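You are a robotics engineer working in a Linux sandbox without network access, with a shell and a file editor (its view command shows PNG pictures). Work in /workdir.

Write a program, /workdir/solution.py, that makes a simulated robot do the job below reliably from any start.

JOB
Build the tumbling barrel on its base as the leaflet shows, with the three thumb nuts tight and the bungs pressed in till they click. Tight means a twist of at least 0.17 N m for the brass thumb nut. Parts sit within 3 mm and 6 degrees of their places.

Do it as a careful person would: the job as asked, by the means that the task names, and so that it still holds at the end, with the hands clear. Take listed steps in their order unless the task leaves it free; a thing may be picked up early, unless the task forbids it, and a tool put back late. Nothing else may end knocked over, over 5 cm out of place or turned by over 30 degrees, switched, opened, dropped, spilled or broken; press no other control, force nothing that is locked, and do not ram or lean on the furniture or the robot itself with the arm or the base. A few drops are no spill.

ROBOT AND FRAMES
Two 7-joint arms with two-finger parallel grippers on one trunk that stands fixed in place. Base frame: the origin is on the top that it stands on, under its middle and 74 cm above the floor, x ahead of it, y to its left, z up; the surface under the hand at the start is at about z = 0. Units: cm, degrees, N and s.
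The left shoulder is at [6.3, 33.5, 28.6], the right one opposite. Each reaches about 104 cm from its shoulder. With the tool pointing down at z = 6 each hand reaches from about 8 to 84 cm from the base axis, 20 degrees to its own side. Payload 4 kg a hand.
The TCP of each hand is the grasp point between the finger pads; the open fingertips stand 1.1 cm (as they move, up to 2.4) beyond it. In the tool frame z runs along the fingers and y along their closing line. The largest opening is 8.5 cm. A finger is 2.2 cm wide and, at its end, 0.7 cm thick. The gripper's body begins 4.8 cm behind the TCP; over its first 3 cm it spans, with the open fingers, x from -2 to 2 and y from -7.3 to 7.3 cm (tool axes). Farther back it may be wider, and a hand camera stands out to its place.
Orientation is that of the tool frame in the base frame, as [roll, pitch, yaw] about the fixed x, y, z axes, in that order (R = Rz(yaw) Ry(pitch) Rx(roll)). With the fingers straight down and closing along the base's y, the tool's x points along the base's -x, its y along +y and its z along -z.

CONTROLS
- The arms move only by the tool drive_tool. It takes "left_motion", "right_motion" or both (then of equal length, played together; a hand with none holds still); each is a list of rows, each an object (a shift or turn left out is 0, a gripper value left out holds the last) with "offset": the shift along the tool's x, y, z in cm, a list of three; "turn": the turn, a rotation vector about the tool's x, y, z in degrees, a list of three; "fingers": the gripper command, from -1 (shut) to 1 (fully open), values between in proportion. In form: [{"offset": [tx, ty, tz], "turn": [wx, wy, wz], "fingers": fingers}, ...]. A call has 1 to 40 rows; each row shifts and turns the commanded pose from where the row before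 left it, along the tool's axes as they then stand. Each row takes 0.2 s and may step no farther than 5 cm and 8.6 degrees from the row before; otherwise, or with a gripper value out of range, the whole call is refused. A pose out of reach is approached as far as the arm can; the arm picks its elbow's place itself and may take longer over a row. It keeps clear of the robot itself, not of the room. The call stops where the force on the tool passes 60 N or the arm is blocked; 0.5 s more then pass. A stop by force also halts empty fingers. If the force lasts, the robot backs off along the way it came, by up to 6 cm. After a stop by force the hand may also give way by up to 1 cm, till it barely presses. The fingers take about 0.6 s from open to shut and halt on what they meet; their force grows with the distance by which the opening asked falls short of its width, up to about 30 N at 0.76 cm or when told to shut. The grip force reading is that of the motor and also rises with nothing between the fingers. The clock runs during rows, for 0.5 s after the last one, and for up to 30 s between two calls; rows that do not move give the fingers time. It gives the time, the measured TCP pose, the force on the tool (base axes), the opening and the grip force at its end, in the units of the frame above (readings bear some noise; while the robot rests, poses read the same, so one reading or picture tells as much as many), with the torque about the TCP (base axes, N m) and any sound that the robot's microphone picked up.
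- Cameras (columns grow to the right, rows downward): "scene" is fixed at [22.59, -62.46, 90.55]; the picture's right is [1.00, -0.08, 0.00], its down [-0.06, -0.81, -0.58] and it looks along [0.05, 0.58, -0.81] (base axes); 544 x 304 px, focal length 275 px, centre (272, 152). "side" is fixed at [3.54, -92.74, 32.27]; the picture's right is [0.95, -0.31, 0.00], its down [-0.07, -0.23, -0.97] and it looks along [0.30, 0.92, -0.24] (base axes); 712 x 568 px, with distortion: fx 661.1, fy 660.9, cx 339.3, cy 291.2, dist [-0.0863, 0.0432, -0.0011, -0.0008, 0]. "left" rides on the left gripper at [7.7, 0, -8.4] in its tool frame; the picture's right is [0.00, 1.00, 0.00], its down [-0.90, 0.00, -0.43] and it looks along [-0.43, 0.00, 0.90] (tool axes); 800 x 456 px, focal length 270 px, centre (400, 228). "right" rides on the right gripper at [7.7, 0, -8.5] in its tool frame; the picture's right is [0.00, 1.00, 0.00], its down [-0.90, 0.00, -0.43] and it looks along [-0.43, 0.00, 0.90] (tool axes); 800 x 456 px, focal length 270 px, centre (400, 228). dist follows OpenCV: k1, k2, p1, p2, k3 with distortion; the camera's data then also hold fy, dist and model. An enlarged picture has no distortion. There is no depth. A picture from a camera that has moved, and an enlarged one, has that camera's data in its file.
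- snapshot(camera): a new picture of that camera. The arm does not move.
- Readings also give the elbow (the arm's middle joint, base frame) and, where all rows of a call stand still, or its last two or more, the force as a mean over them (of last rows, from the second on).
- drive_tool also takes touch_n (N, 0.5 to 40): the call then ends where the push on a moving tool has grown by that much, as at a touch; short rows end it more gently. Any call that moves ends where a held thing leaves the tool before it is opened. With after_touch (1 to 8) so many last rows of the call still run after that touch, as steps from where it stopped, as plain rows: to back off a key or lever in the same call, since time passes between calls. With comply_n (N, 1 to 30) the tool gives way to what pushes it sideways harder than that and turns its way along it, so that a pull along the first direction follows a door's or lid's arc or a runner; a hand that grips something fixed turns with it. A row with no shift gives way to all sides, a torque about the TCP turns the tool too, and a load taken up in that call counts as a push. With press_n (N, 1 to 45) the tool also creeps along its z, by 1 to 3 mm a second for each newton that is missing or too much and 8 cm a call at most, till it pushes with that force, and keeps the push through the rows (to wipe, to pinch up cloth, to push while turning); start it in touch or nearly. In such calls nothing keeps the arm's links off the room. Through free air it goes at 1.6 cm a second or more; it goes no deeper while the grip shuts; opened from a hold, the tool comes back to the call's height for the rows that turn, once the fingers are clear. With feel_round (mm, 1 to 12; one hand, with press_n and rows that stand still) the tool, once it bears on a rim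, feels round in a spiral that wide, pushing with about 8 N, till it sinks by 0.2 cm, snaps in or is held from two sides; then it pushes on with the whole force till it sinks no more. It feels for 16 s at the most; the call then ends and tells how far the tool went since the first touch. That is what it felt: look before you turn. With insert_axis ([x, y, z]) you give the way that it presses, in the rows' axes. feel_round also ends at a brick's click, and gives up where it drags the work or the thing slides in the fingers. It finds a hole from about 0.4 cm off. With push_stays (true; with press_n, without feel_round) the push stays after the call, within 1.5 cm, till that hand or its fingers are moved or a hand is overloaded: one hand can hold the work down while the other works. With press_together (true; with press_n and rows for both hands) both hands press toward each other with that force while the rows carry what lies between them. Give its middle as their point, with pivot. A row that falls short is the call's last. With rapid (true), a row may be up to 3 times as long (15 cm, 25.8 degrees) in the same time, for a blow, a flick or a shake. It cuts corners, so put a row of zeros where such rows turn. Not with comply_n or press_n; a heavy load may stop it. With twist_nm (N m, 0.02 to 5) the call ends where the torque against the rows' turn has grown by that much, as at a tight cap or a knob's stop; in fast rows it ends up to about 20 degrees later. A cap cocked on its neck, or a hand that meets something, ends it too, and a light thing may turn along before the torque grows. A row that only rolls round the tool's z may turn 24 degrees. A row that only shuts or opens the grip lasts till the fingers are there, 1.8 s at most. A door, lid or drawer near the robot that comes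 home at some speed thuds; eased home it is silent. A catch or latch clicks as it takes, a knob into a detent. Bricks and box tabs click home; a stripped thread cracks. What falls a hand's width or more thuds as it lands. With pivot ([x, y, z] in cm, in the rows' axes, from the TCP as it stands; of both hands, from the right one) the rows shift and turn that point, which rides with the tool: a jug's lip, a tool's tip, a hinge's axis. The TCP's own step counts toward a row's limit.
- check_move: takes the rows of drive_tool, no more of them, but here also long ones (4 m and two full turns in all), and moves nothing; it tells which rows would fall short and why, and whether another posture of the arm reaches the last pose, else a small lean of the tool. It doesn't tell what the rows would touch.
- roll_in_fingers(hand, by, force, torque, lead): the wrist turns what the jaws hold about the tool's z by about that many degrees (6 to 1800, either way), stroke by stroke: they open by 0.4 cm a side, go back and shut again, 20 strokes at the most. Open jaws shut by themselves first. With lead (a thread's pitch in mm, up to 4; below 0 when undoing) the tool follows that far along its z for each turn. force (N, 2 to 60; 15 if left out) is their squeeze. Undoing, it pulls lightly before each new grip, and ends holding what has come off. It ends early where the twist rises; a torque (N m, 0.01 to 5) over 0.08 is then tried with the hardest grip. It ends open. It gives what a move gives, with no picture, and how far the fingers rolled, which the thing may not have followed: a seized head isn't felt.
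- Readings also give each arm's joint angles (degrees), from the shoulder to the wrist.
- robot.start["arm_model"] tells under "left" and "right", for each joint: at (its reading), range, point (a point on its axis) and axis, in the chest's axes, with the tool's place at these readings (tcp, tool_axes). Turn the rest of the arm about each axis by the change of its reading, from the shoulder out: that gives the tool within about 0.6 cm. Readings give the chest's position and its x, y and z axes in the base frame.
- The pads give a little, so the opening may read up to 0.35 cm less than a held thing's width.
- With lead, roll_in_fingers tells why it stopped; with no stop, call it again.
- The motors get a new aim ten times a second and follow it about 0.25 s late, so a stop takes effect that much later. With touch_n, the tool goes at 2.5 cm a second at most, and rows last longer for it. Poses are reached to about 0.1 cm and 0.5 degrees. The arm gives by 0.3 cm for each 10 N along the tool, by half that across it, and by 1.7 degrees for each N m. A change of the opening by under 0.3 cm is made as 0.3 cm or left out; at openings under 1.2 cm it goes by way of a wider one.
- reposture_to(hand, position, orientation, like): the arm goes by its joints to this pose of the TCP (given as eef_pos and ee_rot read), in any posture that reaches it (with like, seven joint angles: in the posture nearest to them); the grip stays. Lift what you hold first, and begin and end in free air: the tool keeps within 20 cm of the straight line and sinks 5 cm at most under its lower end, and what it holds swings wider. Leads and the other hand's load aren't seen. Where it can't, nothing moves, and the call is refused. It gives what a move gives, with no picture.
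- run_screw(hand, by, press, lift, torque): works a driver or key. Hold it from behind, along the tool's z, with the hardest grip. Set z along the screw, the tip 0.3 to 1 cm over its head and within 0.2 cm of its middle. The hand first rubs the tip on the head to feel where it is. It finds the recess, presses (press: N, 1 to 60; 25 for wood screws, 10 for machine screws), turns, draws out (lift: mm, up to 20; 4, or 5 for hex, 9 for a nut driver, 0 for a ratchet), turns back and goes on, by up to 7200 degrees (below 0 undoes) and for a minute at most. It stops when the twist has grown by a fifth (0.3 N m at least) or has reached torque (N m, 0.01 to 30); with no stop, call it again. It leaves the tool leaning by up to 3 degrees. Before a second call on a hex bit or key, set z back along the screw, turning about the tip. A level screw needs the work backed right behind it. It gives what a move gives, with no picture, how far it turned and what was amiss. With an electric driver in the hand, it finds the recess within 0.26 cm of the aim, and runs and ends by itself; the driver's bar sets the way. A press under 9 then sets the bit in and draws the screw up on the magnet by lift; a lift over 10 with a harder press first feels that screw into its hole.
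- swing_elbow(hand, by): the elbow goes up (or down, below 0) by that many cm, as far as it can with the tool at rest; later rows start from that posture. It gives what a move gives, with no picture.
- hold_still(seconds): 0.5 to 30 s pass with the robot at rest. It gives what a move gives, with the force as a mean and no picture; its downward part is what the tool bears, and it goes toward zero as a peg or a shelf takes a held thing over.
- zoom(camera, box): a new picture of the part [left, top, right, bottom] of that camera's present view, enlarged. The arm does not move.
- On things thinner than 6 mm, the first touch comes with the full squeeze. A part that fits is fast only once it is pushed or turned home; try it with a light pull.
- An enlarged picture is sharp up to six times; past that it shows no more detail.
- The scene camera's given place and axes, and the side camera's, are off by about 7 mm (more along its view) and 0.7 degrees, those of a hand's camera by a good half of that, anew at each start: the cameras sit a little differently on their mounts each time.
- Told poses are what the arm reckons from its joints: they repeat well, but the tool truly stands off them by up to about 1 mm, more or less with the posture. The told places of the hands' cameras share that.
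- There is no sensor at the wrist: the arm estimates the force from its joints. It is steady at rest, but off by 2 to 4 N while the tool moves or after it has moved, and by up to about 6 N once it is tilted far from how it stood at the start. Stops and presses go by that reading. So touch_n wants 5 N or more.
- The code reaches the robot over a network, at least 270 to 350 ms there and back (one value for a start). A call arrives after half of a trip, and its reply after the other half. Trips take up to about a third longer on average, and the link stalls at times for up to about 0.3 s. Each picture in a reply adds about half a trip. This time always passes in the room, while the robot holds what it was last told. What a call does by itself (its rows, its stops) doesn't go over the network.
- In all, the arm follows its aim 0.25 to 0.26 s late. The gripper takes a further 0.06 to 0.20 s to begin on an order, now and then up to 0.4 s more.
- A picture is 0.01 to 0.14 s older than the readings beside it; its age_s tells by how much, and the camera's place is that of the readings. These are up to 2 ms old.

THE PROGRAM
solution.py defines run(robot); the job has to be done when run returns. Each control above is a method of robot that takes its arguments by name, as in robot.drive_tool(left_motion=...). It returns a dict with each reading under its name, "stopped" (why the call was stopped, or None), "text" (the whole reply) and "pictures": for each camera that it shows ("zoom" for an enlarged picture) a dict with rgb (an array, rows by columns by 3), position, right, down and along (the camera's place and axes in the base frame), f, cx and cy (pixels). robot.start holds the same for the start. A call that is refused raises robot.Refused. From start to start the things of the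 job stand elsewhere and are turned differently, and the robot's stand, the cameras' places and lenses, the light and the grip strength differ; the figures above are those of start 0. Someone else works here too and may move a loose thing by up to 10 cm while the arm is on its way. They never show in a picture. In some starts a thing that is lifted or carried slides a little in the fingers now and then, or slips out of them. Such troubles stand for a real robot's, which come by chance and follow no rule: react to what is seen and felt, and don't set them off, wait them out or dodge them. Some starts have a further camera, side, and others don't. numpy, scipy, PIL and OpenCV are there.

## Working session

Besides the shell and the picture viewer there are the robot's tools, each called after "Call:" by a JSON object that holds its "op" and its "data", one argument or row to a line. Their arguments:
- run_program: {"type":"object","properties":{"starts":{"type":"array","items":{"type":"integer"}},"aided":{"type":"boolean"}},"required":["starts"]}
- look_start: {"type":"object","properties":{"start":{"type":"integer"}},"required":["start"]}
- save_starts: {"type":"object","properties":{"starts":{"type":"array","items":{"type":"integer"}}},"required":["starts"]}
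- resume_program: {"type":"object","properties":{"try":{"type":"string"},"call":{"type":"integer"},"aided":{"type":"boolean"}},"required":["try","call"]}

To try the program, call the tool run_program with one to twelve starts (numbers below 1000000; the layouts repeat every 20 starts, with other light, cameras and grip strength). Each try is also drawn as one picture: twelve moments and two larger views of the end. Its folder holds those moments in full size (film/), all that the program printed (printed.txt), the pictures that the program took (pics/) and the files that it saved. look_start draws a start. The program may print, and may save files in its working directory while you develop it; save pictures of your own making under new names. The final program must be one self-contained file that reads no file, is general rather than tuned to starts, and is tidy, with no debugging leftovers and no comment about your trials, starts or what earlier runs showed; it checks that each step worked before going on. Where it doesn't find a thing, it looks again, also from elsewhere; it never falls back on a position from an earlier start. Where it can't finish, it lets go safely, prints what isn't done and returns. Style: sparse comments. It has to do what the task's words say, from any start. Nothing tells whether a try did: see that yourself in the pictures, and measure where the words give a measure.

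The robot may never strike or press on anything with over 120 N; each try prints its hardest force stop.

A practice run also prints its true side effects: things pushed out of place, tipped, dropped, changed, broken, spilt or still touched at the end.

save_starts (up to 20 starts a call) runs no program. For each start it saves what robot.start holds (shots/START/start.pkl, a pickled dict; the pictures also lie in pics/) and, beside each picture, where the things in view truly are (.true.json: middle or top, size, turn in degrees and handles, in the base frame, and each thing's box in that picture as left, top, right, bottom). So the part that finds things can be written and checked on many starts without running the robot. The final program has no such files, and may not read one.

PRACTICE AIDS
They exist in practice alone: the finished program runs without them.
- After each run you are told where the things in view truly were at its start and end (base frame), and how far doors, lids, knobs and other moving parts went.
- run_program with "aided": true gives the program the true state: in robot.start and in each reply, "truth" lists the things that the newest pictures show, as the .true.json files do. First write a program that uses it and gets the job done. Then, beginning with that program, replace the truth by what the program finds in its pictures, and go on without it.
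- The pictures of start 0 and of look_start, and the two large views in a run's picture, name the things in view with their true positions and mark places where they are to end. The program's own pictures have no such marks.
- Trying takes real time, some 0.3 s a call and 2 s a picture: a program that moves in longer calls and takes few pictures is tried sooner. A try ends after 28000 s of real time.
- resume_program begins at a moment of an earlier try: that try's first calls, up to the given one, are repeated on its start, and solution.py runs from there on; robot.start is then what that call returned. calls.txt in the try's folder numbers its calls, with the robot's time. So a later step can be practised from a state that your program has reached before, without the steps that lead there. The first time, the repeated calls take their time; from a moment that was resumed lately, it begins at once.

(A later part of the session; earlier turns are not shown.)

View /workdir/tmp/a.png

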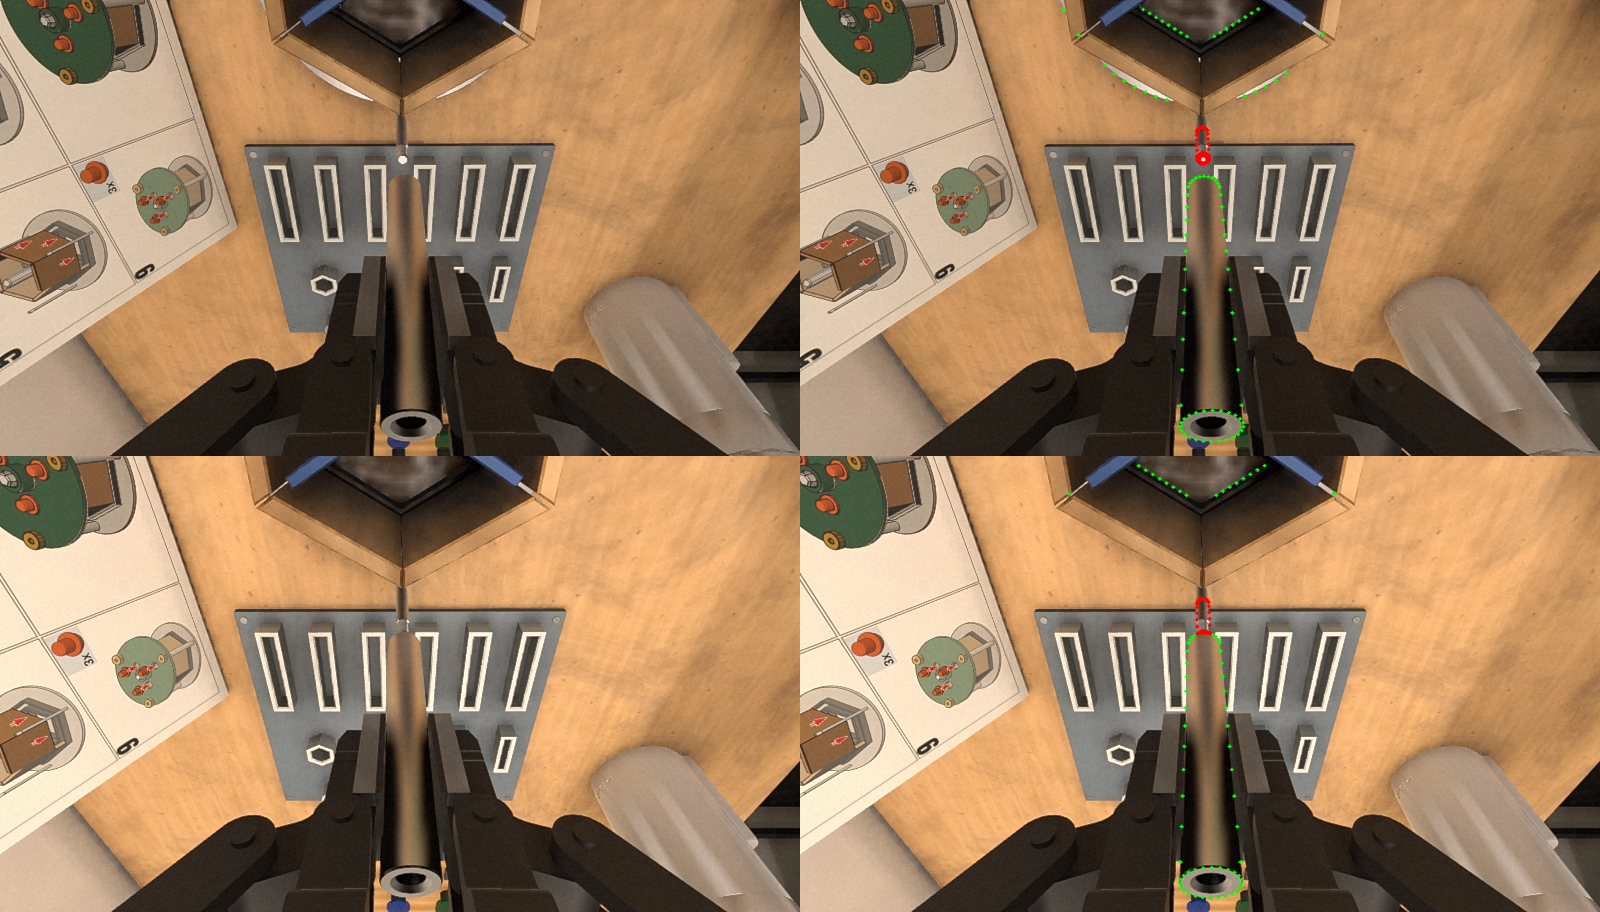

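```bash
cd /workdir; ls; wc -l dev/src/*; cat mk.sh; cat dev/src/a_math.py dev/src/b_arm.py
```

```text
__pycache__
bak
dev
mk.sh
pics
runs
shots
solution.py
start0
tmp
  108 dev/src/a_math.py
  185 dev/src/b_arm.py
  251 dev/src/c_shapes.py
  312 dev/src/d_view.py
  609 dev/src/e_job.py
 1465 total
#!/bin/bash
cd /workdir
cat dev/src/*.py "$@" > solution.py && python3 -m py_compile solution.py && wc -l solution.py
"""Builds the tumbling barrel on its base. Units: cm, degrees, N."""
from contextlib import suppress
from functools import cached_property, lru_cache
from itertools import combinations, dropwhile, islice, product

import cv2
import numpy as np
from scipy.ndimage import gaussian_filter1d
from scipy.optimize import least_squares
from scipy.spatial.transform import Rotation

UP = np.array([0.0, 0.0, 1.0])


class Trouble(Exception):
    """The job can't go on."""


class Setback(Exception):
    """A step went wrong and may be tried again."""


# ---------------------------------------------------------------- poses (4 x 4)

def shift(x=0.0, y=0.0, z=0.0):
    T = np.eye(4)
    T[:3, 3] = x, y, z
    return T


def turn(vector):
    T = np.eye(4)
    T[:3, :3] = cv2.Rodrigues(np.radians(np.asarray(vector, float)))[0]
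    return T


def rx(angle):
    return turn([angle, 0, 0])


def ry(angle):
    return turn([0, angle, 0])


def rz(angle):
    return turn([0, 0, angle])


def many(shifts, turns):
    poses = np.tile(np.eye(4), (len(shifts), 1, 1))
    poses[:, :3, 3], poses[:, :3, :3] = shifts, Rotation.from_rotvec(np.radians(turns)).as_matrix()
    return poses


def inverse(T):
    return np.linalg.inv(T)


def apply(T, points):
    return np.asarray(points) @ T[:3, :3].T + T[:3, 3]


def rotation(T):
    return np.degrees(Rotation.from_matrix(T[:3, :3]).as_rotvec())


def placed(point, T):
    T = T.copy()
    T[:3, 3] = point
    return T


def raised(T, z):
    return placed([T[0, 3], T[1, 3], z], T)


def wrap(angle):
    return (angle + 180) % 360 - 180


def unit(angle):
    return np.array([np.cos(np.radians(angle)), np.sin(np.radians(angle)), 0.0])


def heading(vector):
    return np.degrees(np.arctan2(vector[1], vector[0]))


def norm(vector):
    return np.linalg.norm(vector, axis=-1)


def apart(A, B):
    return norm(A[:2, 3] - B[:2, 3])


def lean(T):
    return np.degrees(np.arccos(np.clip(T[2, 2], -1, 1)))


def along(axis):
    """A turn that takes z to the axis and leaves y level."""
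    return rz(heading(axis)) @ ry(np.degrees(np.arccos(np.clip(axis[2] / norm(axis), -1, 1))))


def down(yaw, pitch=0.0):
    """Fingers down, the camera's side toward yaw; pitch swings the fingers to that side."""
    return rz(yaw) @ rx(180) @ ry(pitch)


# ---------------------------------------------------------------- arms

MOUNT = shift(7.70, 0, -8.485) @ rz(90) @ rx(-25.5)
FOCAL, CENTRE = 270.5, np.array([400.0, 228.0])
TIP = 2.43
WIDE = 8.5


def tip(opening):
    """How far the fingertips stand beyond the TCP."""
    return min(TIP, (5.68 ** 2 - (opening / 2 - 0.55) ** 2) ** 0.5 - 3.2)


class Arm:
    def __init__(self, robot, name):
        self.robot, self.name = robot, name
        self.error, self.wood, self.load, self.holds, self.dropped = np.eye(4), None, None, [], None
        self.read_model(robot.start['arm_model'][name], np.array(robot.start['chest position']))
        self.read(robot.start)
        self.aim, self.first_view = self.T, View(self, robot.start['pictures'][name])
        outward = 55 * np.sign(self.shoulder[1])
        self.home = shift(*(self.shoulder + 44 * unit(outward) + 7 * UP)) @ down(outward)

    def read_model(self, model, chest):
        """Straightens the told arm to get its shoulder, link lengths and joint senses."""
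        T, axes, points = np.eye(4), [], []
        for axis, point, angle in zip(np.array(model['axis']), np.array(model['point']), model['at']):
            axes.append(T[:3, :3] @ axis)
            points.append(apply(T, point) + chest)
            T = T @ shift(*point) @ turn(-angle * axis / norm(axis)) @ shift(*-point)
        self.sense = np.sign([axis[1 if i % 2 else 2] for i, axis in enumerate(axes)])
        self.flange = np.eye(4)
        self.flange[:3, :3] = np.round(T[:3, :3] @ np.array(model['tool_axes']).T)
        self.shoulder = np.array([points[0][0], points[0][1], points[1][2]])
        self.links = np.diff([points[1][2], points[3][2], points[5][2], (apply(T, model['tcp']) + chest)[2]])
        self.limit = np.array(model['range'])[:, 1]

    def joints(self, T):
        """Joint angles for a tool pose with the elbow up, or None."""
        upper, fore, hand = self.links
        wrist = T[:3, 3] - hand * T[:3, 2] - self.shoulder
        span = norm(wrist)
        bend = (span ** 2 - upper ** 2 - fore ** 2) / (2 * upper * fore)
        if abs(bend) >= 1:
            return None
        q1, q4 = heading(wrist), np.degrees(np.arccos(bend))
        q2 = np.degrees(np.arccos(wrist[2] / span) - np.arccos((span ** 2 + upper ** 2 - fore ** 2) / (2 * span * upper)))
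        rest = (rz(q1) @ ry(q2 + q4)).T @ T @ self.flange.T
        q5, q6 = heading(rest[:, 2]), lean(rest)
        q7 = heading(((rz(q5) @ ry(q6)).T @ rest)[:, 0])
        return np.array([q1, q2, 0, q4, q5, q6, q7]) * self.sense

    def strain(self, T):
        """How awkward a tool pose is; infinite out of reach."""
        q = self.joints(T)
        if q is None or min(q[3], abs(q[5])) < 12 or np.any(abs(q) > self.limit - [30, 5, 0, 2.5, 65, 4, 0]):
            return np.inf
        return ((max(0, abs(q[6]) - 80) / 40) ** 2 + max(0, q[3] - 137) / 4 + (max(0, 50 - q[3]) / 12) ** 2
                + (q[4] / 70) ** 2 + max(0, 25 - abs(q[5])) / 6)

    def read(self, reply):
        self.reply = reply
        self.T = shift(*reply[self.name + '_eef_pos'])
        self.T[:3, :3] = Rotation.from_euler('xyz', reply[self.name + '_ee_rot'], degrees=True).as_matrix()
        self.q = np.array(reply[self.name + '_joint angles'])
        self.opening = reply[self.name + '_opening']

    def drive(self, way, opening=None, step=4.8, **options):
        """Leads the commanded pose through the poses of way; False if it was stopped."""
        rows, last, free = [], self.aim, True
        for T in way:
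            move = inverse(last) @ T
            count = int(max(1, np.ceil(norm(move[:3, 3]) / step), np.ceil(norm(rotation(move)) / 8.4)))
            spin = rotation(move) / count
            rows += [{'offset': (turn(-i * spin)[:3, :3] @ move[:3, 3] / count).tolist(), 'turn': spin.tolist()}
                     for i in range(count)]
            last = T
        if opening is not None:
            rows[0]['fingers'] = float(np.clip(opening / 4.26 - 1, -1, 1))
        while rows and free:
            self.read(self.robot.drive_tool(**{self.name + '_motion': rows[:40]}, **options))
            rows, free = rows[40:], not self.reply['stopped'] and 'out of reach' not in self.reply['text']
        if 'as far along as the tool got' in self.reply['text']:
            self.aim = raised(last, self.T[2, 3])
        else:
            self.aim = last if free else self.T
        self.feel_load()
        return free

    def feel_load(self):
        if self.load and ('left the tool' in self.reply['text'] or self.opening < 0.25):
            self.dropped, self.load = self.held(), None
            raise Setback('it slipped out of the fingers')

    def held(self, view=None):
        """The load in the base frame, now or when the view was taken."""
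        return Thing(self.load.kind, (view.tool if view else self.T) @ self.load.T)

    def arrived(self, T, within=0.22):
        miss = inverse(self.T) @ T
        return norm(miss[:3, 3]) < within and norm(rotation(miss)) < 4 * within

    def go(self, *way, **options):
        """A move through free air."""
        free = self.drive(way, **options)
        if free and not self.arrived(way[-1]):
            self.aim = self.T
            free = self.drive(way[-1:]) and self.arrived(way[-1], 0.6)
        if not free:
            raise Setback('the arm was held up')

    def step(self, T, view, **options):
        """From where the view was taken to T: up before sideways, sideways before down."""
        T = T @ inverse(view.tool) @ self.aim
        corner = raised(T, self.aim[2, 3]) if T[2, 3] < self.aim[2, 3] else raised(self.aim, T[2, 3])
        return self.drive([corner, T], step=0.5, **options)

    def grip(self, opening):
        self.drive([self.aim], opening=opening)

    def wiggle(self, radius):
        """Presses down while the hand goes round in a small circle."""
        middle = self.aim
        self.drive([shift(*(radius * unit(angle))) @ middle for angle in range(0, 720, 45)] + [middle],
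                   press_n=12, insert_axis=(-middle[2, :3]).tolist())
        self.aim = raised(middle, self.T[2, 3])

    def feel_in(self, force):
        self.drive([self.aim] * 8, press_n=force, feel_round=3)
        self.aim = self.T

    def roll(self, angle):
        """Screws on the nut between the fingers; True once it is tight."""
        self.read(self.robot.roll_in_fingers(hand=self.name, by=angle, force=15, torque=0.25, lead=1.0))
        self.aim = self.T
        if self.opening < 1:
            self.dropped = Thing(NUT, self.T)
            raise Setback('it fell off the rod')
        return 'rose to the torque' in self.reply['text']

    def polar(self, T):
        """Azimuth and radius round the shoulder, height, wrist turn and lean of a tool pose."""
        radial = T[:3, 3] - self.shoulder
        local = rz(-heading(radial)) @ placed([0, 0, 0], T)
        axis = np.cross(-UP, local[:3, 2])
        tilt = axis / max(norm(axis), 1e-9) * (180 - lean(local))
        return np.r_[heading(radial), norm(radial[:2]), T[2, 3], heading((turn(-tilt) @ local)[:, 0]), tilt]

    def way(self, T, height, bulge=0):
        """From above the hand to above T, round the shoulder and without winding the wrist past its end."""
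        first, last = (self.polar(raised(end, max(height, end[2, 3]))) for end in (self.aim, T))
        wound = -self.q[6] * self.sense[6]
        first[3] = wound + wrap(first[3] - wound)
        change = last - first
        count = int(max(norm([np.radians(change[0]) * max(first[1], last[1]), abs(change[1]) + 3 * abs(bulge), change[2]]) / 4.5,
                        norm([abs(change[0] + change[3]), *change[4:]]) / 7.8)) + 2
        steps = np.linspace(first, last, count)
        steps[:, 1] += bulge * np.sin(np.linspace(0, np.pi, count))
        return [raised(shift(*(self.shoulder + radius * unit(azimuth))), z) @ rz(azimuth) @ turn(tilt) @ down(wrist)
                for azimuth, radius, z, wrist, *tilt in steps]

    def twisted(self):
        q = self.joints(self.T)
        return q is not None and max(abs(wrap(self.q - q))[[0, 2, 6]]) > 40

    def reposture(self):
        T = self.aim
        with suppress(self.robot.Refused):
            self.read(self.robot.reposture_to(
                hand=self.name, position=T[:3, 3].tolist(), like=self.joints(self.T).tolist(),
                orientation=Rotation.from_matrix(T[:3, :3]).as_euler('xyz', degrees=True).tolist()))
        self.aim = T if self.arrived(T) else self.T

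    def picture(self, points=None):
        """The whole view, or one enlarged to show the points."""
        if points is None:
            return View(self, self.robot.snapshot(camera=self.name)['pictures'][self.name])
        seen = apply(inverse(self.T @ MOUNT @ self.error), points)
        pixels = np.clip(CENTRE + FOCAL * seen[:, :2] / np.maximum(seen[:, 2:], 1e-3), 0, 2 * CENTRE)
        half = CENTRE * np.clip(np.max((np.ptp(pixels, axis=0) / 2 + 10) / CENTRE), 1 / 5, 1)
        middle = np.clip((pixels.min(0) + pixels.max(0)) / 2, half, 2 * CENTRE - half)
        box = np.clip(np.r_[middle - half, middle + half], 0, np.r_[2 * CENTRE, 2 * CENTRE])
        return View(self, self.robot.zoom(camera=self.name, box=box.tolist())['pictures']['zoom'])
```

```bash
cd /workdir; cat dev/src/c_shapes.py dev/src/d_view.py
```

```text
# ---------------------------------------------------------------- shapes

def polygon(apothem, sides=36, first=0.0, at=(0, 0, 0)):
    reach = apothem / np.cos(np.pi / sides)
    return np.array([at + reach * unit(first + 360 * (i + 0.5) / sides) for i in range(sides)])[:, :2]


def oblong(x0, x1, y0, y1):
    return [(x0, y0), (x1, y0), (x1, y1), (x0, y1)]


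def edge(a, b, face, other, sharp=True):
    """Samples of an edge: point, direction, the normals of both faces, and whether it shows face-on too."""
    a, b = np.array(a, float), np.array(b, float)
    count = 8 if sharp else int(norm(b - a)) + 2
    return [np.r_[a + (b - a) * (i + 0.5) / count, (b - a) / norm(b - a), face, other, sharp] for i in range(count)]


def ring(radius, z, face=UP, at=(0, 0, 0), upright=True):
    return [np.r_[at + radius * unit(angle) + z * UP, unit(angle + 90), face, unit(angle) if upright else face, True]
            for angle in np.arange(0, 360, 15 if radius < 3 else 5)]


def hole(radius, z, at=(0, 0, 0), face=UP):
    return ring(radius, z, face, at, upright=False)


def wall(a, b):
    """Where a black wall of the base, facing to the right of a-b, meets the bright floor."""
    face = np.cross(b - a, UP) / norm(b - a)
    return edge(a + 0.8 * UP, b + 0.8 * UP, face, face) + edge(a + 2.2 * UP, b + 2.2 * UP, face, UP, False) * 2


class Solid:
    """An upright convex prism."""

    def __init__(self, outline, low, high):
        self.outline, self.low, self.high = np.array(outline, float), low, high
        sides = np.roll(self.outline, -1, 0) - self.outline
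        normals = sides[:, ::-1] * [1, -1] / norm(sides)[:, None]
        self.normals = np.r_[np.c_[normals, np.zeros(len(normals))], [UP, -UP]]
        self.depths = np.r_[np.sum(normals * self.outline, 1), high, -low]
        self.corners = np.array([[*corner, z] for z in (low, high) for corner in self.outline])

    def beyond(self, points):
        return points @ self.normals.T - self.depths

    def edges(self):
        (low, high), faces, found = np.split(self.corners, 2), self.normals[:-2], []
        for i in range(len(faces)):
            found += edge(low[i], high[i], faces[i - 1], faces[i], len(faces) < 9)
            if len(faces) < 9:
                found += edge(low[i - 1], low[i], faces[i - 1], -UP) + edge(high[i - 1], high[i], faces[i - 1], UP)
        return found


class Cylinder(Solid):
    def __init__(self, radius, low, high, at=(0, 0, 0)):
        super().__init__(polygon(radius, at=at), low, high)
        self.rims = ring(radius, low, -UP, at) + ring(radius, high, UP, at)

    def edges(self):
        return super().edges() + self.rims


class Kind:
    """A sort of thing, standing on its origin.

    To mount a part, the fingertips take it at the height level, where it is width wide. It meets its seat entry above
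    its place. holds are the yaws and widths at which a fallen one can be pinched, and stations the heights.
    hues bounds its red-green and green-blue against the bench's."""

    def __init__(self, name, solids, width=0.0, level=0.0, entry=1.4, symmetry=360, yaws=(0,), holds=None, stations=None,
                 hues=None, marks=(), plain=False):
        self.name, self.solids, self.width, self.level, self.entry = name, solids, width, level, entry
        self.turns, self.yaws, self.hues, self.holds = range(0, 360, symmetry), yaws, hues, holds or {0: width}
        self.corners = np.concatenate([solid.corners for solid in solids])
        self.height, self.radius = self.corners[:, 2].max(), norm(self.corners[:, :2]).max()
        self.stations = stations or np.linspace(1.3, self.height - 1.3, 5)
        self.edges = np.array([*marks, *([] if plain else sum((solid.edges() for solid in solids), []))])

    def grasp(self, yaw, pitch):
        cos, sin, _ = unit(pitch)
        return shift(z=self.level + cos + 0.8 * abs(sin)) @ down(yaw, pitch) @ shift(z=1 - tip(self.width))

    def rests(self, G):
        """The cost and the pose of each way in which a hand at the pose G on a part can put it down."""
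        for roll in (0,) if self is PLATE else (0, 90, 270) if self.hues else (0, 180, 90, 270):
            rest = ry(roll) @ rz(90 - heading(G[:, 1]))
            if (pitch := 180 - lean(rest @ G)) < 80:
                yield 25 * (roll % 180 > 0) + (pitch / 38) ** 2, raised(rest, -apply(rest, self.corners)[:, 2].min())


@lru_cache(256)
def shadow(kind, pose):
    """A box round a thing, and the planes that bound each of its solids together with the room under it."""
    T, hulls = np.reshape(pose, (4, 4)), []
    for solid in kind.solids:
        normals = solid.normals @ T[:3, :3].T
        depths, upper = solid.depths + normals @ T[:3, 3], normals[:, 2] > 0.02
        rim = Solid(cv2.convexHull(np.float32(apply(T, solid.corners)[:, :2].round(2)))[:, 0], 0, 0)
        hulls.append((np.r_[normals[upper], rim.normals[:-2]], np.r_[depths[upper], rim.depths[:-2]]))
    corners = apply(T, kind.corners)
    return (corners.min(0) - [3, 3, np.inf], corners.max(0) + 3), hulls


class Thing:
    def __init__(self, kind, T):
        self.kind, self.T, self.doubted = kind, T, False

    def at(self, height=0.5):
        return apply(self.T, height * self.kind.height * UP)

    def corners(self):
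        return apply(self.T, self.kind.corners)

    def square_up(self):
        """Of the poses that look the same, takes the handiest."""
        if not self.kind.hues and lean(self.T) > 90:
            self.T = self.T @ shift(z=self.kind.height) @ ry(180)
        if len(self.kind.turns) > 6:
            self.T = placed(self.T[:3, 3], along(self.T[:3, 2]))

    def is_at(self, T):
        return (norm(self.at() - Thing(self.kind, T).at()) < 0.45
                and any(norm(rotation(inverse(T @ rz(a)) @ self.T)) < 10 for a in self.kind.turns))

    def distance(self, points):
        """From the points to the thing, counting all that lies under it as solid."""
        (low, high), hulls = shadow(self.kind, tuple(self.T.ravel()))
        points = np.asarray(points)
        points = points[np.all((points > low) & (points < high), 1)]
        return min((points @ normals.T - depths).max(1).min(initial=3.0) for normals, depths in hulls) if len(points) else 3.0

    def hides(self, eye, points):
        local, hidden = apply(inverse(self.T), np.r_[[eye], points]), np.zeros(len(points), bool)
        for solid in self.kind.solids:
            depths = solid.beyond(local) + 0.02
            start, end = depths[0], depths[1:]
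            open_ = ~((start > 0) & (end > 0)).any(1)
            crossing = start / (start - end[open_] + 1e-12)
            hidden[open_] |= (np.where(start > 0, crossing, 0).max(1) < np.where(end[open_] > 0, crossing, 1).min(1))
        return hidden


def base_kind():
    solids, marks = [Cylinder(9.7, 0, 0.8), Solid(polygon(1.13, 6, 30), 0.8, 2.2)], ring(9.7, 0.8)
    for angle in range(0, 360, 60):
        out, side = unit(angle), unit(angle + 90)
        solids.append(Solid([(r * out + s * r * side / 3 ** 0.5)[:2] for r, s in ((4.77, -1), (6.5, -1), (6.5, 1), (4.77, 1))], 0.8, 2.2))
        marks += wall(6.5 * out - 3.5 * side, 6.5 * out + 3.5 * side) + wall(4.77 * out + 1.9 * side, 4.77 * out - 1.9 * side)
    for angle in THIRDS:
        out, side = -unit(angle), 0.58 * unit(angle - 90)
        solids += [Solid([(r * out + s * side)[:2] for r, s in ((1, -1), (5.2, -1), (5.2, 1), (1, 1))], 0.8, 2.2),
                   Cylinder(0.3, 0.8, 12.4, -8.5 * out)]
        marks += wall(1.6 * out - side, 4.6 * out - side) + wall(4.6 * out + side, 1.6 * out + side)
        marks += hole(0.22, 12.4, -8.5 * out)[::3]
    return Kind('base', solids, symmetry=120, marks=marks, plain=True)


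def leaflet_lines():
    """The rim of the sloping leaflet and the rules between its rows; y is up."""
    up, face, side = unit(60), unit(150), UP
    lines = [(s * up + z * side, s * up + (z + 14) * side) for s in (0.5, 9.8, 18.8, 31) for z in (-21, -7, 7)]
    lines += [(s * up + z * side, (s + 7.5) * up + z * side) for s in (1, 8.5, 16, 23.5) for z in (-21, 21)]
    return sum((edge(a, b, face, face) for a, b in lines), [])


def pad_lines(side):
    """The rim of a pad of the open gripper, in the tool frame."""
    rim = [(-0.96, 0, -3.5), (-0.96, 0, -0.6), (-0.78, 0, -0.18), (-0.36, 0, 0), (0.64, 0, 0), (1.12, 0, -0.25), (1.12, 0.7, -0.25)]
    rim, face = (np.array(rim) + [0, 4.26, tip(WIDE) - 0.05]) * [1, side, 1], [0, -side, 0]
    return sum((edge(a, b, face, face)[::1 if norm(b - a) > 0.65 else 3] for a, b in zip(rim, rim[1:])), [])


THIRDS = (90, 210, 330)
AXLE = Kind('axle', [Solid(polygon(0.8, 6, 30), 0.15, 13.85), Solid(polygon(0.65, 6, 30), 0, 14)], 1.6, 8.5, symmetry=60,
            holds={0: 1.6, 30: 1.72})
VANE = Kind('vane', [Solid(oblong(-2, 2, -0.25, 0.25), 0.03, 9.8)], 0.5, 6.0, symmetry=180, holds={0: 0.5, 90: 4.0})
STAVE = Kind('stave', [Solid([(-2.94, -0.4), (2.94, -0.4), (3.4, 0.4), (-3.4, 0.4)], 0, 10)], 0.8, 8.5, yaws=(0, 180),
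             holds={0: 0.8, 90: 6.7, 180: 0.8, 270: 6.7})
TUBE = Kind('tube', [Cylinder(0.7, 0.03, 10)], 1.4, 5.2, 11.6, 15)
PLATE = Kind('plate', [Solid(polygon(6.45, 6), 0, 0.8), Cylinder(9.7, 0.8, 1.6), Cylinder(1.7, 1.6, 3.8)],
             3.4, 1.75, 4.8, 120, range(90, 210, 15), dict.fromkeys(range(0, 120, 30), 3.4), [3.0], ((-2, -0.3), (-0.33, 0.3)),
             sum((hole(0.45, 1.6, 8.5 * unit(angle)) + hole(1.05, 1.6, 3.6 * unit(angle)) for angle in THIRDS), []))
NUT = Kind('nut', [Cylinder(0.7, 0, 0.45), Cylinder(1.25, 0.45, 1.5)], 2.5, 0.5, 0.8, 15, stations=[0.95, 1.35],
           hues=((-0.25, 0.3), (0.2, 3)), marks=hole(0.4, 1.5) + hole(0.4, 0, face=-UP))
BUNG = Kind('bung', [Cylinder(0.88, 0, 0.2), Cylinder(1.05, 0.2, 0.7), Cylinder(1.34, 0.7, 0.97), Cylinder(0.78, 0.97, 2.36)],
            1.6, 1.18, 0.7, 15, holds={0: 2.7}, stations=[0.9, 1.35], hues=((0.22, 0), (2, 3)))
BASE = base_kind()
ROD = Kind('rod', [Cylinder(0.3, 9, 12.3), Cylinder(0.22, 12.3, 12.4)])
LEAFLET = Kind('leaflet', [Solid([(0, 0), (19.5, 0), (15.6, 27)], -21, 21)], plain=True, marks=leaflet_lines())
FITTINGS = Kind('fittings', [Solid(oblong(8.7, 13, -38.7, -12), 0, 0.4), Solid(oblong(37.8, 60, -90, 90), 0, 90)], plain=True)
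PADS = Kind('pads', [Solid(oblong(-1, 1, -5, 5), -9, -8)], plain=True, marks=pad_lines(1) + pad_lines(-1))
COLUMN = Kind('column', [Cylinder(4.8, 0, 36)])
BENCH = (-41, -59), (37, 47)

# Where the parts stand in the rack, and where they go on the base.
STOCK = ([(AXLE, shift(7.5, 9.5, 0.6) @ rz(90))] + [(VANE, shift(x, 9.5, 0.6) @ rz(90)) for x in (-1, -5.5, -10)]
         + [(STAVE, shift(x, 0, 0.6) @ rz(-90)) for x in (10, 6, 2, -2, -6, -10)]
         + [(TUBE, shift(x, 16.4, 0.6)) for x in (7, 0, -7)])
STEPS = [(AXLE, [shift(z=0.8)]),
         (VANE, [rz(angle) @ shift(3.24, 0, 0.8) for angle in (30, 150, 270)]),
         (STAVE, [rz(angle - 90) @ shift(0, 5.6, 0.8) for angle in (0, 60, 120)]),
         (STAVE, [rz(angle - 90) @ shift(0, 5.6, 0.8) for angle in (180, 240, 300)]),
         (TUBE, [rz(angle) @ shift(8.5, 0, 0.8) for angle in THIRDS]),
         (PLATE, [shift(z=10.0)]),
         (NUT, [rz(angle) @ shift(8.5, 0, 11.6) for angle in THIRDS]),
         (BUNG, [rz(angle) @ shift(3.6, 0, 10.9) for angle in THIRDS])]


def holder(kind, T):
    x, y = abs(kind.corners[:, :2]).max(0) + 0.48
    return Solid(apply(T, np.c_[oblong(-x, x, -y, y), np.zeros(4)])[:, :2], 0.6, 2.1)


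RACK = Kind('rack', [Solid(oblong(-12.7, 12.7, -4.8, 18.8), 0, 0.6)] + [holder(kind, T) for kind, T in STOCK])
STOCKED = Kind('stocked rack', RACK.solids + [Solid(apply(T, np.c_[kind.solids[0].outline, 0 * kind.solids[0].outline[:, 0]])[:, :2],
                                                    0.6, 0.6 + kind.height) for kind, T in STOCK], plain=True,
               marks=RACK.solids[0].edges() + [np.r_[apply(T, row[:3]), (row[3:12].reshape(3, 3) @ T[:3, :3].T).ravel(), row[12]]
                                               for kind, T in STOCK for row in kind.edges[::2] if row[2] > 2.2])
BASE_TOPS = np.r_[BASE.edges[BASE.edges[:, 2] == 2.2][::2], hole(9.7, 0.8)[::2]]
RACK_TOPS = STOCKED.edges[abs(STOCKED.edges[:, 2] - 10.5) < 0.15]


@lru_cache(64)
def hand_points(opening):
    """Points on the skin of the gripper, its camera and the wrist, in the tool frame; the fingers may yet close a little."""
    h, end, points = opening / 2, tip(max(opening - 1.2, 0)), []
    outline = [(0.75, h, end), (0.75, h + 0.7, end), (1.1, h + 0.7, end - 0.4), (0.8, h + 1.35, end - 0.7), (0.8, h + 1.35, end - 2.7),
               (1.35, h + 3.2, end - 4.5), (1.35, 6.4 + h / 4, -6.4), (1.95, 6.4 + h / 4, -8.3), (1.95, 3.75, -10)]
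    for a, b in zip(np.array(outline), np.array(outline[1:])):
        for point in np.linspace(a, b, int(norm(b - a) / 0.7) + 2):
            points += [point * [x, y, 1] for x in (-1, 0, 1) for y in (-1, 1)]
    points += [(x, y * h, end - z) for x in (-1.1, 1.1) for y in (-1, 1) for z in (0.4, 1.2, 2, 2.8, 3.7)]
    points += [(x, y, -4.8) for x in (-1.95, 0, 1.95) for y in np.linspace(-5, 5, 11)]
    for x0, x1, y, z in ((-3.75, 3.75, 3.75, -7.5), (-5.5, -3.2, 2.5, -8.3), (3.7, 9.9, 1.4, -8.0), (3.7, 9.9, 1.4, -11.9),
                         (0, 7.9, 4.7, -14)):
        points += [(u, v, z) for u in np.linspace(x0, x1, 8) for v in np.linspace(-y, y, 7)]
    points += [4.6 * unit(angle) - z * UP for angle in range(0, 360, 30) for z in range(13, 35, 3)]
    return np.array(points, float)


def fingers(tool, opening):
    """Both fingers as things that hide part of a picture."""
    h = opening / 2 + 0.07 if opening > 0.3 else -0.1
    kind = Kind('finger', [Solid(oblong(h, h + 1.4, -2.5, tip(opening) + 0.1), -1.2, 1.2),
                           Solid([(h, -1.3), (h / 3 + 0.5, -7), (7 + h / 4, -7), (h + 3.4, -1.8), (h + 1.5, 0)], -1.9, 1.9)], plain=True)
    return [Thing(kind, tool @ rz(side) @ rx(90)) for side in (90, -90)]


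# ---------------------------------------------------------------- pictures

WAYS = 12


class View:
    def __init__(self, arm, picture):
        self.arm, self.rgb = arm, np.asarray(picture['rgb'], np.float32)
        self.size = np.array(self.rgb.shape[1::-1])
        self.f, self.centre = picture['f'], np.array([picture['cx'], picture['cy']]) - 0.5
        self.told = shift(*picture['position'])
        self.told[:3, :3] = Rotation.from_matrix(np.array([picture['right'], picture['down'], picture['along']]).T).as_matrix()
        self.tool = self.told @ inverse(MOUNT)
        self.fingers = fingers(self.tool, arm.opening)
        self.tone = np.log(self.rgb + 25)

    @property
    def camera(self):
        return self.told @ self.arm.error

    def project(self, points, camera=None):
        seen = apply(inverse(self.camera if camera is None else camera), points)
        return self.centre + self.f * seen[..., :2] / np.maximum(seen[..., 2:], 1e-3)

    @property
    def eye(self):
        return self.camera[:3, 3]

    def rays(self, pixels):
        rays = np.insert((pixels - self.centre) / self.f, 2, 1, -1) @ self.camera[:3, :3].T
< truncated lines 284-301 >
...ts own frame."""
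        edges, eye = thing.kind.edges, apply(inverse(thing.T), self.eye)
        one, other = (np.sum(edges[:, i:i + 3] * (eye - edges[:, :3]), 1) > 0 for i in (6, 9))
        edges = edges[(one != other) | (one & (edges[:, 12] > 0))]
        edges = edges[self.shows(apply(thing.T, edges[:, :3]), {thing, *others})]
        return edges[:, :3], edges[:, 3:6]

    def across(self, points, directions):
        """The pixels of edge samples and the unit normals of the edges there."""
        pixels = self.project(points)
        along = self.project(points + 0.01 * directions) - pixels
        return pixels, along[..., ::-1] * [1, -1] / (norm(along)[..., None] + 1e-9)

    @cached_property
    def hues(self):
        return -np.diff(np.log(cv2.GaussianBlur(self.rgb, (0, 0), 0.8) + 10))

    def hues_at(self, points):
        return self.hues[tuple(self.project(points).astype(int).T[::-1])]

    def patches(self, kind):
        """The middle pixel and the area of each patch that has the kind's colour."""
        mask = cv2.inRange(self.hues - self.arm.wood, *kind.hues)
        mask = cv2.morphologyEx(mask, cv2.MORPH_CLOSE, np.ones((3, 3), np.uint8))
        _, _, stats, middles = cv2.connectedComponentsWithStats(mask)
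        return [(middle, area) for middle, area in zip(middles[1:], stats[1:, 4]) if area > 20]

    @cached_property
    def contours(self):
        """Edge pixels, and the direction across them in steps of 180 / WAYS degrees."""
        soft = cv2.GaussianBlur(self.tone, (0, 0), 1.0)
        gx, gy = cv2.Sobel(soft, -1, 1, 0) * 125, cv2.Sobel(soft, -1, 0, 1) * 125
        floor = max(9, 2.2 * np.median(np.hypot(gx, gy).max(2)))
        on = cv2.Canny(gx.astype(np.int16), gy.astype(np.int16), floor, 2 * floor, L2gradient=True) > 0
        return on, np.angle(np.sum((gx + 1j * gy) ** 2, 2)) * WAYS / (2 * np.pi)

    @cached_property
    def gaps(self):
        on, way = self.contours
        return np.array([cv2.distanceTransform(np.uint8(~on | (abs((way - i + WAYS / 2) % WAYS - WAYS / 2) > 1.1)), cv2.DIST_L2, 3)
                         for i in range(WAYS)])

    @cached_property
    def strokes(self):
        """The rays through both ends of each straight edge."""
        found = [cv2.HoughLinesP(np.uint8(gaps == 0), 1, np.radians(0.5), 20, minLineLength=30, maxLineGap=5) for gaps in self.gaps]
        return self.rays(np.concatenate([lines.reshape(-1, 2, 2) for lines in found if lines is not None]))

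    def gap(self, pixels, normals):
        """How far the pixels are from an edge that runs their way."""
        way = np.round(np.arctan2(normals[..., 1], normals[..., 0]) * WAYS / np.pi).astype(int) % WAYS
        column, row = (np.clip(pixels[..., i] + 0.5, 0, self.size[i] - 1).astype(int) for i in (0, 1))
        return self.gaps[way, row, column]

    def nearest_edge(self, pixels, normals, slack):
        """The signed distance to the edge near each pixel, and how clear it is (0 to 1)."""
        steps = np.arange(-12, 12.1, 0.5)
        grid = (pixels[:, None, None] + normals[:, None, None] * steps[:, None, None]
                + normals[:, None, None, ::-1] * [1, -1] * np.arange(-2, 3)[:, None]).astype(np.float32)
        tones = cv2.remap(self.tone, grid.reshape(len(pixels), -1, 2), None, cv2.INTER_LINEAR, borderMode=cv2.BORDER_REPLICATE)
        slope = 2 * norm(gaussian_filter1d(tones.reshape(*grid.shape[:3], 3).mean(2), 2, 1, order=1))
        before, here, after = slope[:, :-2], slope[:, 1:-1], slope[:, 2:]
        clear = np.where((here > before) & (here >= after), here ** 2 / (here ** 2 + 0.025 ** 2), 0)
        best = np.arange(len(pixels)), np.argmax(clear * here ** 0.3 * np.exp(-(steps[1:-1] / slack[:, None]) ** 2 / 8), 1)
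        bend = np.minimum(before[best] - 2 * here[best] + after[best], -1e-6)
        return steps[1:-1][best[1]] + np.clip(0.25 * (before[best] - after[best]) / bend, -1, 1), clear[best]


def moves(points, pivot):
    """How the points shift with each cm and degree that the frame pivot moves: 6 x n x 3."""
    axes = pivot[:3, :3].T[:, None]
    return np.r_[axes + 0 * points, np.radians(np.cross(axes, points - pivot[:3, 3]))]


def moved(T, pivot, by):
    return pivot @ shift(*by[:3]) @ turn(by[3:]) @ inverse(pivot) @ T


def roam(thing, views, spread, others, pivot):
    """A random search, ever narrower, for the move that lays a thing's edges on those in the views."""
    random, tracks = np.random.default_rng(0), []
    for view in views:
        points, directions = view.outline(thing, others)
        points = apply(thing.T, points)
        pixels, normals = view.across(points, directions @ thing.T[:3, :3].T)
        flow = (view.project(points + 0.01 * moves(points, pivot) * spread[:, None, None]) - pixels) * 100
        tracks.append((view, pixels, normals, flow))
    reach = np.median(np.concatenate([norm(norm(flow).T) for *_, flow in tracks] + [[1]]))
    trials = random.uniform(-1, 1, (2500, 6))
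    for width in np.geomspace(0.25, min(0.06, 0.7 / reach), 7):
        score = sum(np.sum(1 / (1 + (view.gap(pixels + np.tensordot(trials, flow, 1), normals) / (1.2 + 0.4 * width * reach)) ** 2), 1)
                    for view, pixels, normals, flow in tracks) * (1 - 0.02 * np.sum(trials ** 2, 1))
        best = trials[np.argsort(-score)[:40]]
        trials = np.repeat(best, 15, 0) + random.normal(0, 1, (600, 6)) * random.uniform(0.2, 1, (600, 1)) * width
        trials = np.r_[best, trials + 0.6 * (random.permutation(trials) - random.permutation(trials)) * (random.random((600, 1)) < 0.4)]
        trials = np.clip(trials, -1.2, 1.2)
    return best[0] * spread


def fit(thing, views, spread, others=(), pivot=None):
    """The pose, within spread (cm and degrees in the frame pivot), at which a thing's edges meet those
    in the views, and the share of them that do."""
    pivot, spread = placed(thing.at(), thing.T) if pivot is None else pivot, np.array(spread, float)
    others = [other for other in others if other is not thing]
    by, share = roam(thing, views, spread, others, pivot), 0.0
    for turn_ in range(6):
        T = moved(thing.T, pivot, by)
        if turn_ % 3 == 0:
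            outlines = [(view, *view.outline(Thing(thing.kind, T), others)) for view in views]
        rows = []
        for view, points, directions in outlines:
            if len(points):
                points = apply(T, points)
                pixels, normals = view.across(points, directions @ T[:3, :3].T)
                slack = np.hypot(0.7, 0.025 * view.f / norm(points - view.eye))
                miss, clear = view.nearest_edge(pixels, normals, slack)
                slopes = np.sum((view.project(points + 0.01 * moves(points, pivot)) - pixels) * normals, 2).T * 100
                rows.append(np.c_[slopes * spread / slack[:, None], miss / slack, clear])
        if sum(map(len, rows)) < 15:
            return thing.T, 0.0
        slopes, miss, clear = np.split(np.concatenate(rows), [6, 7], 1)
        weight = clear / (1 + (miss / 1.5) ** 2) ** 2
        by = by + spread * np.linalg.solve(slopes.T @ (weight * slopes) + 4 * np.eye(6), (slopes.T @ (weight * miss))[:, 0] - 4 * by / spread)
        share = weight.mean()
    return moved(thing.T, pivot, by), share


def best_fit(kind, guesses, views, others, pivot=None):
    """The best fit from guesses (pose, spread, handicap) and its share of edges met."""
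    fits = []
    for T, spread, handicap in guesses:
        T, share = fit(Thing(kind, T), views, spread, others, pivot)
        sunk = max(0, -0.25 - apply(T, kind.corners)[:, 2].min())
        fits.append((T, share, share - handicap - 3 * sunk))
    return max(fits, key=lambda found: found[2], default=(None, 0.0))[:2]


def sweep(tops, views, yaws):
    """Lays edges that all lie at one height everywhere on the table; the pose that meets most edges in the views."""
    pitch, pad, corner, cells = 0.5, 70, np.array([5, -100]), (140, 320)
    grid = np.dstack([*(corner[:, None, None] + pitch * np.indices(cells)), np.full(cells, tops[:, 2].mean())])
    met, seen = np.zeros((WAYS, *cells), np.float32), np.full(cells, 0.3)
    for view in views:
        shown = view.shows(grid.reshape(-1, 3)).reshape(cells)
        slack = 0.7 * view.f / norm(grid[shown] - view.eye)
        seen += shown
        for way in range(WAYS):
            met[way, shown] += np.exp(-(view.gap(*view.across(grid[shown], unit(way * 180 / WAYS))) / slack) ** 2)
    met = np.pad((met - 0.7 * met.mean(0)) / seen, ((0, 0), (pad, pad), (pad, pad))).astype(np.float32)
    found = []
    for yaw in yaws:
        spots = np.round(apply(rz(yaw), tops[:, :3])[:, :2] / pitch).astype(int) + pad
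        ways = np.round((heading(tops[:, 3:6].T) + yaw) * WAYS / 180).astype(int) % WAYS
        score = sum(met[way, i:i + cells[0], j:j + cells[1]] for way, (i, j) in zip(ways, spots)) / len(tops)
        found.append((score.max(), yaw, *grid.reshape(-1, 3)[score.argmax(), :2]))
    score, yaw, x, y = max(found)
    return shift(x, y) @ rz(yaw), score


def crossing(kind, views, near):
    """Where the rays through the kind's patches meet that pass closest to a point; None without two of them."""
    rows = []
    for view in views:
        offs = [np.eye(3) - np.outer(ray, ray) for ray in (view.rays(pixel) for pixel, _ in view.patches(kind))]
        off = min(offs, key=lambda off: norm(off @ (near - view.eye)), default=None)
        if offs and norm(off @ (near - view.eye)) < kind.radius + 2:
            rows.append(np.c_[off, off @ view.eye])
    if len(rows) > 1:
        return np.linalg.lstsq(*np.hsplit(np.concatenate(rows), [3]), rcond=None)[0][:, 0]


def edges_met(views, points, directions, slack):
    """For edge samples in space, how well the views bear each out, and how many views it falls into."""
    met, shown = 0, 0
    for view in views:
        pixels, normals = view.across(points, directions)
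        inside = view.inside(pixels)
        met = met + inside * np.exp(-(view.gap(pixels, normals) * norm(points - view.eye) / view.f / slack) ** 2)
        shown = shown + inside
    return met, shown


def stray_lines(views, things, length):
    """The ends of straight edges in space that the views agree on and that belong to no known thing."""
    lines = []
    for one, other in combinations(views, 2):
        planes = np.cross(*other.strokes.transpose(1, 0, 2))
        ends = one.eye + (planes @ (other.eye - one.eye) / (one.strokes @ planes.T + 1e-12))[..., None] * one.strokes[:, :, None]
        ends = ends.transpose(0, 2, 1, 3)
        sights = ends.mean(2) - other.eye
        between = np.sum(np.cross(other.strokes[:, 0], sights) * np.cross(sights, other.strokes[:, 1]), 2) > 0
        spans, heights = norm(ends[:, :, 1] - ends[:, :, 0]), ends[..., 2]
        lines.append(ends[between & (spans > 2.5) & (spans < 1.1 * length) & (heights.min(2) > 0.15) & (heights.max(2) < 17)])
    lines = np.concatenate(lines)
    points, spans = np.linspace(lines[:, 0], lines[:, 1], 9), lines[:, 1] - lines[:, 0]
    met, shown = edges_met(views, points, spans + 0 * points, 0.15)
    score = (met.sum(0) - 15) / np.maximum(shown.sum(0), 27) * norm(spans) ** 0.5
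    found = []
    for i in np.argsort(-score)[:600]:
        if (all(norm(points[4, i] - line.mean(0)) > 0.5 for line in found)
                and not any(thing.distance(points[4:5, i]) < 0.2 and thing.distance(points[1:2, i]) < 0.2 for thing in things)):
            found.append(lines[i])
    return found[:40]


def agreement(kind, poses, views, slack):
    """For many poses of a convex kind, the share of its edges that the views bear out."""
    edges, met, shown = kind.edges[::2], 0, 0
    for view in views:
        eyes = np.einsum('mji,mj->mi', poses[:, :3, :3], view.eye - poses[:, :3, 3])
        one, other = (eyes @ edges[:, i:i + 3].T > np.sum(edges[:, i:i + 3] * edges[:, :3], 1) for i in (6, 9))
        pose, sample = np.nonzero((one != other) | (one & (edges[:, 12] > 0)))
        points, directions = (np.einsum('kij,kj->ki', poses[pose, :3, :3], edges[sample, i:i + 3]) for i in (0, 3))
        here, inside = edges_met([view], points + poses[pose, :3, 3], directions, slack)
        met, shown = met + np.bincount(pose, here, len(poses)), shown + np.bincount(pose, inside, len(poses))
    return met / (shown + 20)


def pick_out(kind, views, things):
    """The likeliest poses of a long part that lies anyhow among known things."""
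    random, outline, guesses = np.random.default_rng(0), kind.solids[0].outline, []
    for a, b in stray_lines(views, things, kind.height):
        play = abs(kind.height - norm(b - a)) / 2
        poses = placed((a + b) / 2, along(b - a)) @ many(np.zeros((300, 3)), random.uniform(0, 360, (300, 1)) * UP)
        poses = poses @ many(np.c_[-random.choice(outline, 300), random.uniform(-play, play, 300)], np.zeros((300, 3)))
        for slack in (0.5, 0.35, 0.2):
            score = agreement(kind, poses @ shift(z=-kind.height / 2), views, slack)
            best = poses[np.argsort(-score)[:10]]
            poses = np.r_[best, np.repeat(best, 12, 0) @ many(*random.normal(0, slack, (2, 120, 3)) * [[[0.5, 0.5, 1]], [[4, 4, 15]]])]
        part = Thing(kind, best[0] @ shift(z=-kind.height / 2))
        core = apply(part.T, np.linspace(0.2, 0.8, 7)[:, None] * kind.height * UP)
        if part.corners()[:, 2].min() > -0.5 and all(thing.distance(core) > 0 for thing in things):
            guesses.append((score.max(), part.T))
    return [T for _, T in sorted(guesses, key=lambda guess: -guess[0])[:6]]


def calibrate(arm, views, base, others):
    """Finds how the camera truly sits on the hand, and the base, from views of the base and of the open fingers.
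    Returns whether the views agree."""
    marks, seen = np.array([[*corner, 1.5] for corner in polygon(6, 6)]), []
    for view in views:
        T, _ = fit(base, [view], (1.8, 1.8, 0.7, 0.6, 0.6, 5), others, base.T)
        T, share = fit(Thing(BASE, T), [view], (0.1, 0.1, 0.3, 1, 1, 0.5), others, T)
        if share > 0.52:
            seen.append((view, view.project(apply(T, marks))))
    if len(seen) < 4:
        return False
    first, tips = arm.first_view, [(0, y, tip(WIDE)) for y in (-4.26, 4.26)]
    first.fingers = []
    T, share = fit(Thing(PADS, first.tool), [first], (1, 1, 1, 0.1, 0.1, 1), pivot=first.tool)
    pads, weight = first.project(apply(T, tips)), 2 * (share > 0.65)

    def poses(x):
        return shift(*x[:3]) @ turn(x[3:6]), base.T @ shift(*x[6:8]) @ rz(x[8])

    def misses(x):
        error, T = poses(x)
        return np.r_[x / 4, weight * (first.project(apply(first.tool, tips), first.told @ error) - pads).ravel(),
                     np.ravel([view.project(apply(T, marks), view.told @ error) - pixels for view, pixels in seen])]

    found = least_squares(misses, np.zeros(9), loss='soft_l1')
    arm.error, base.T = poses(found.x)
    return np.abs(found.fun[9:]).mean() < 1.2
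```

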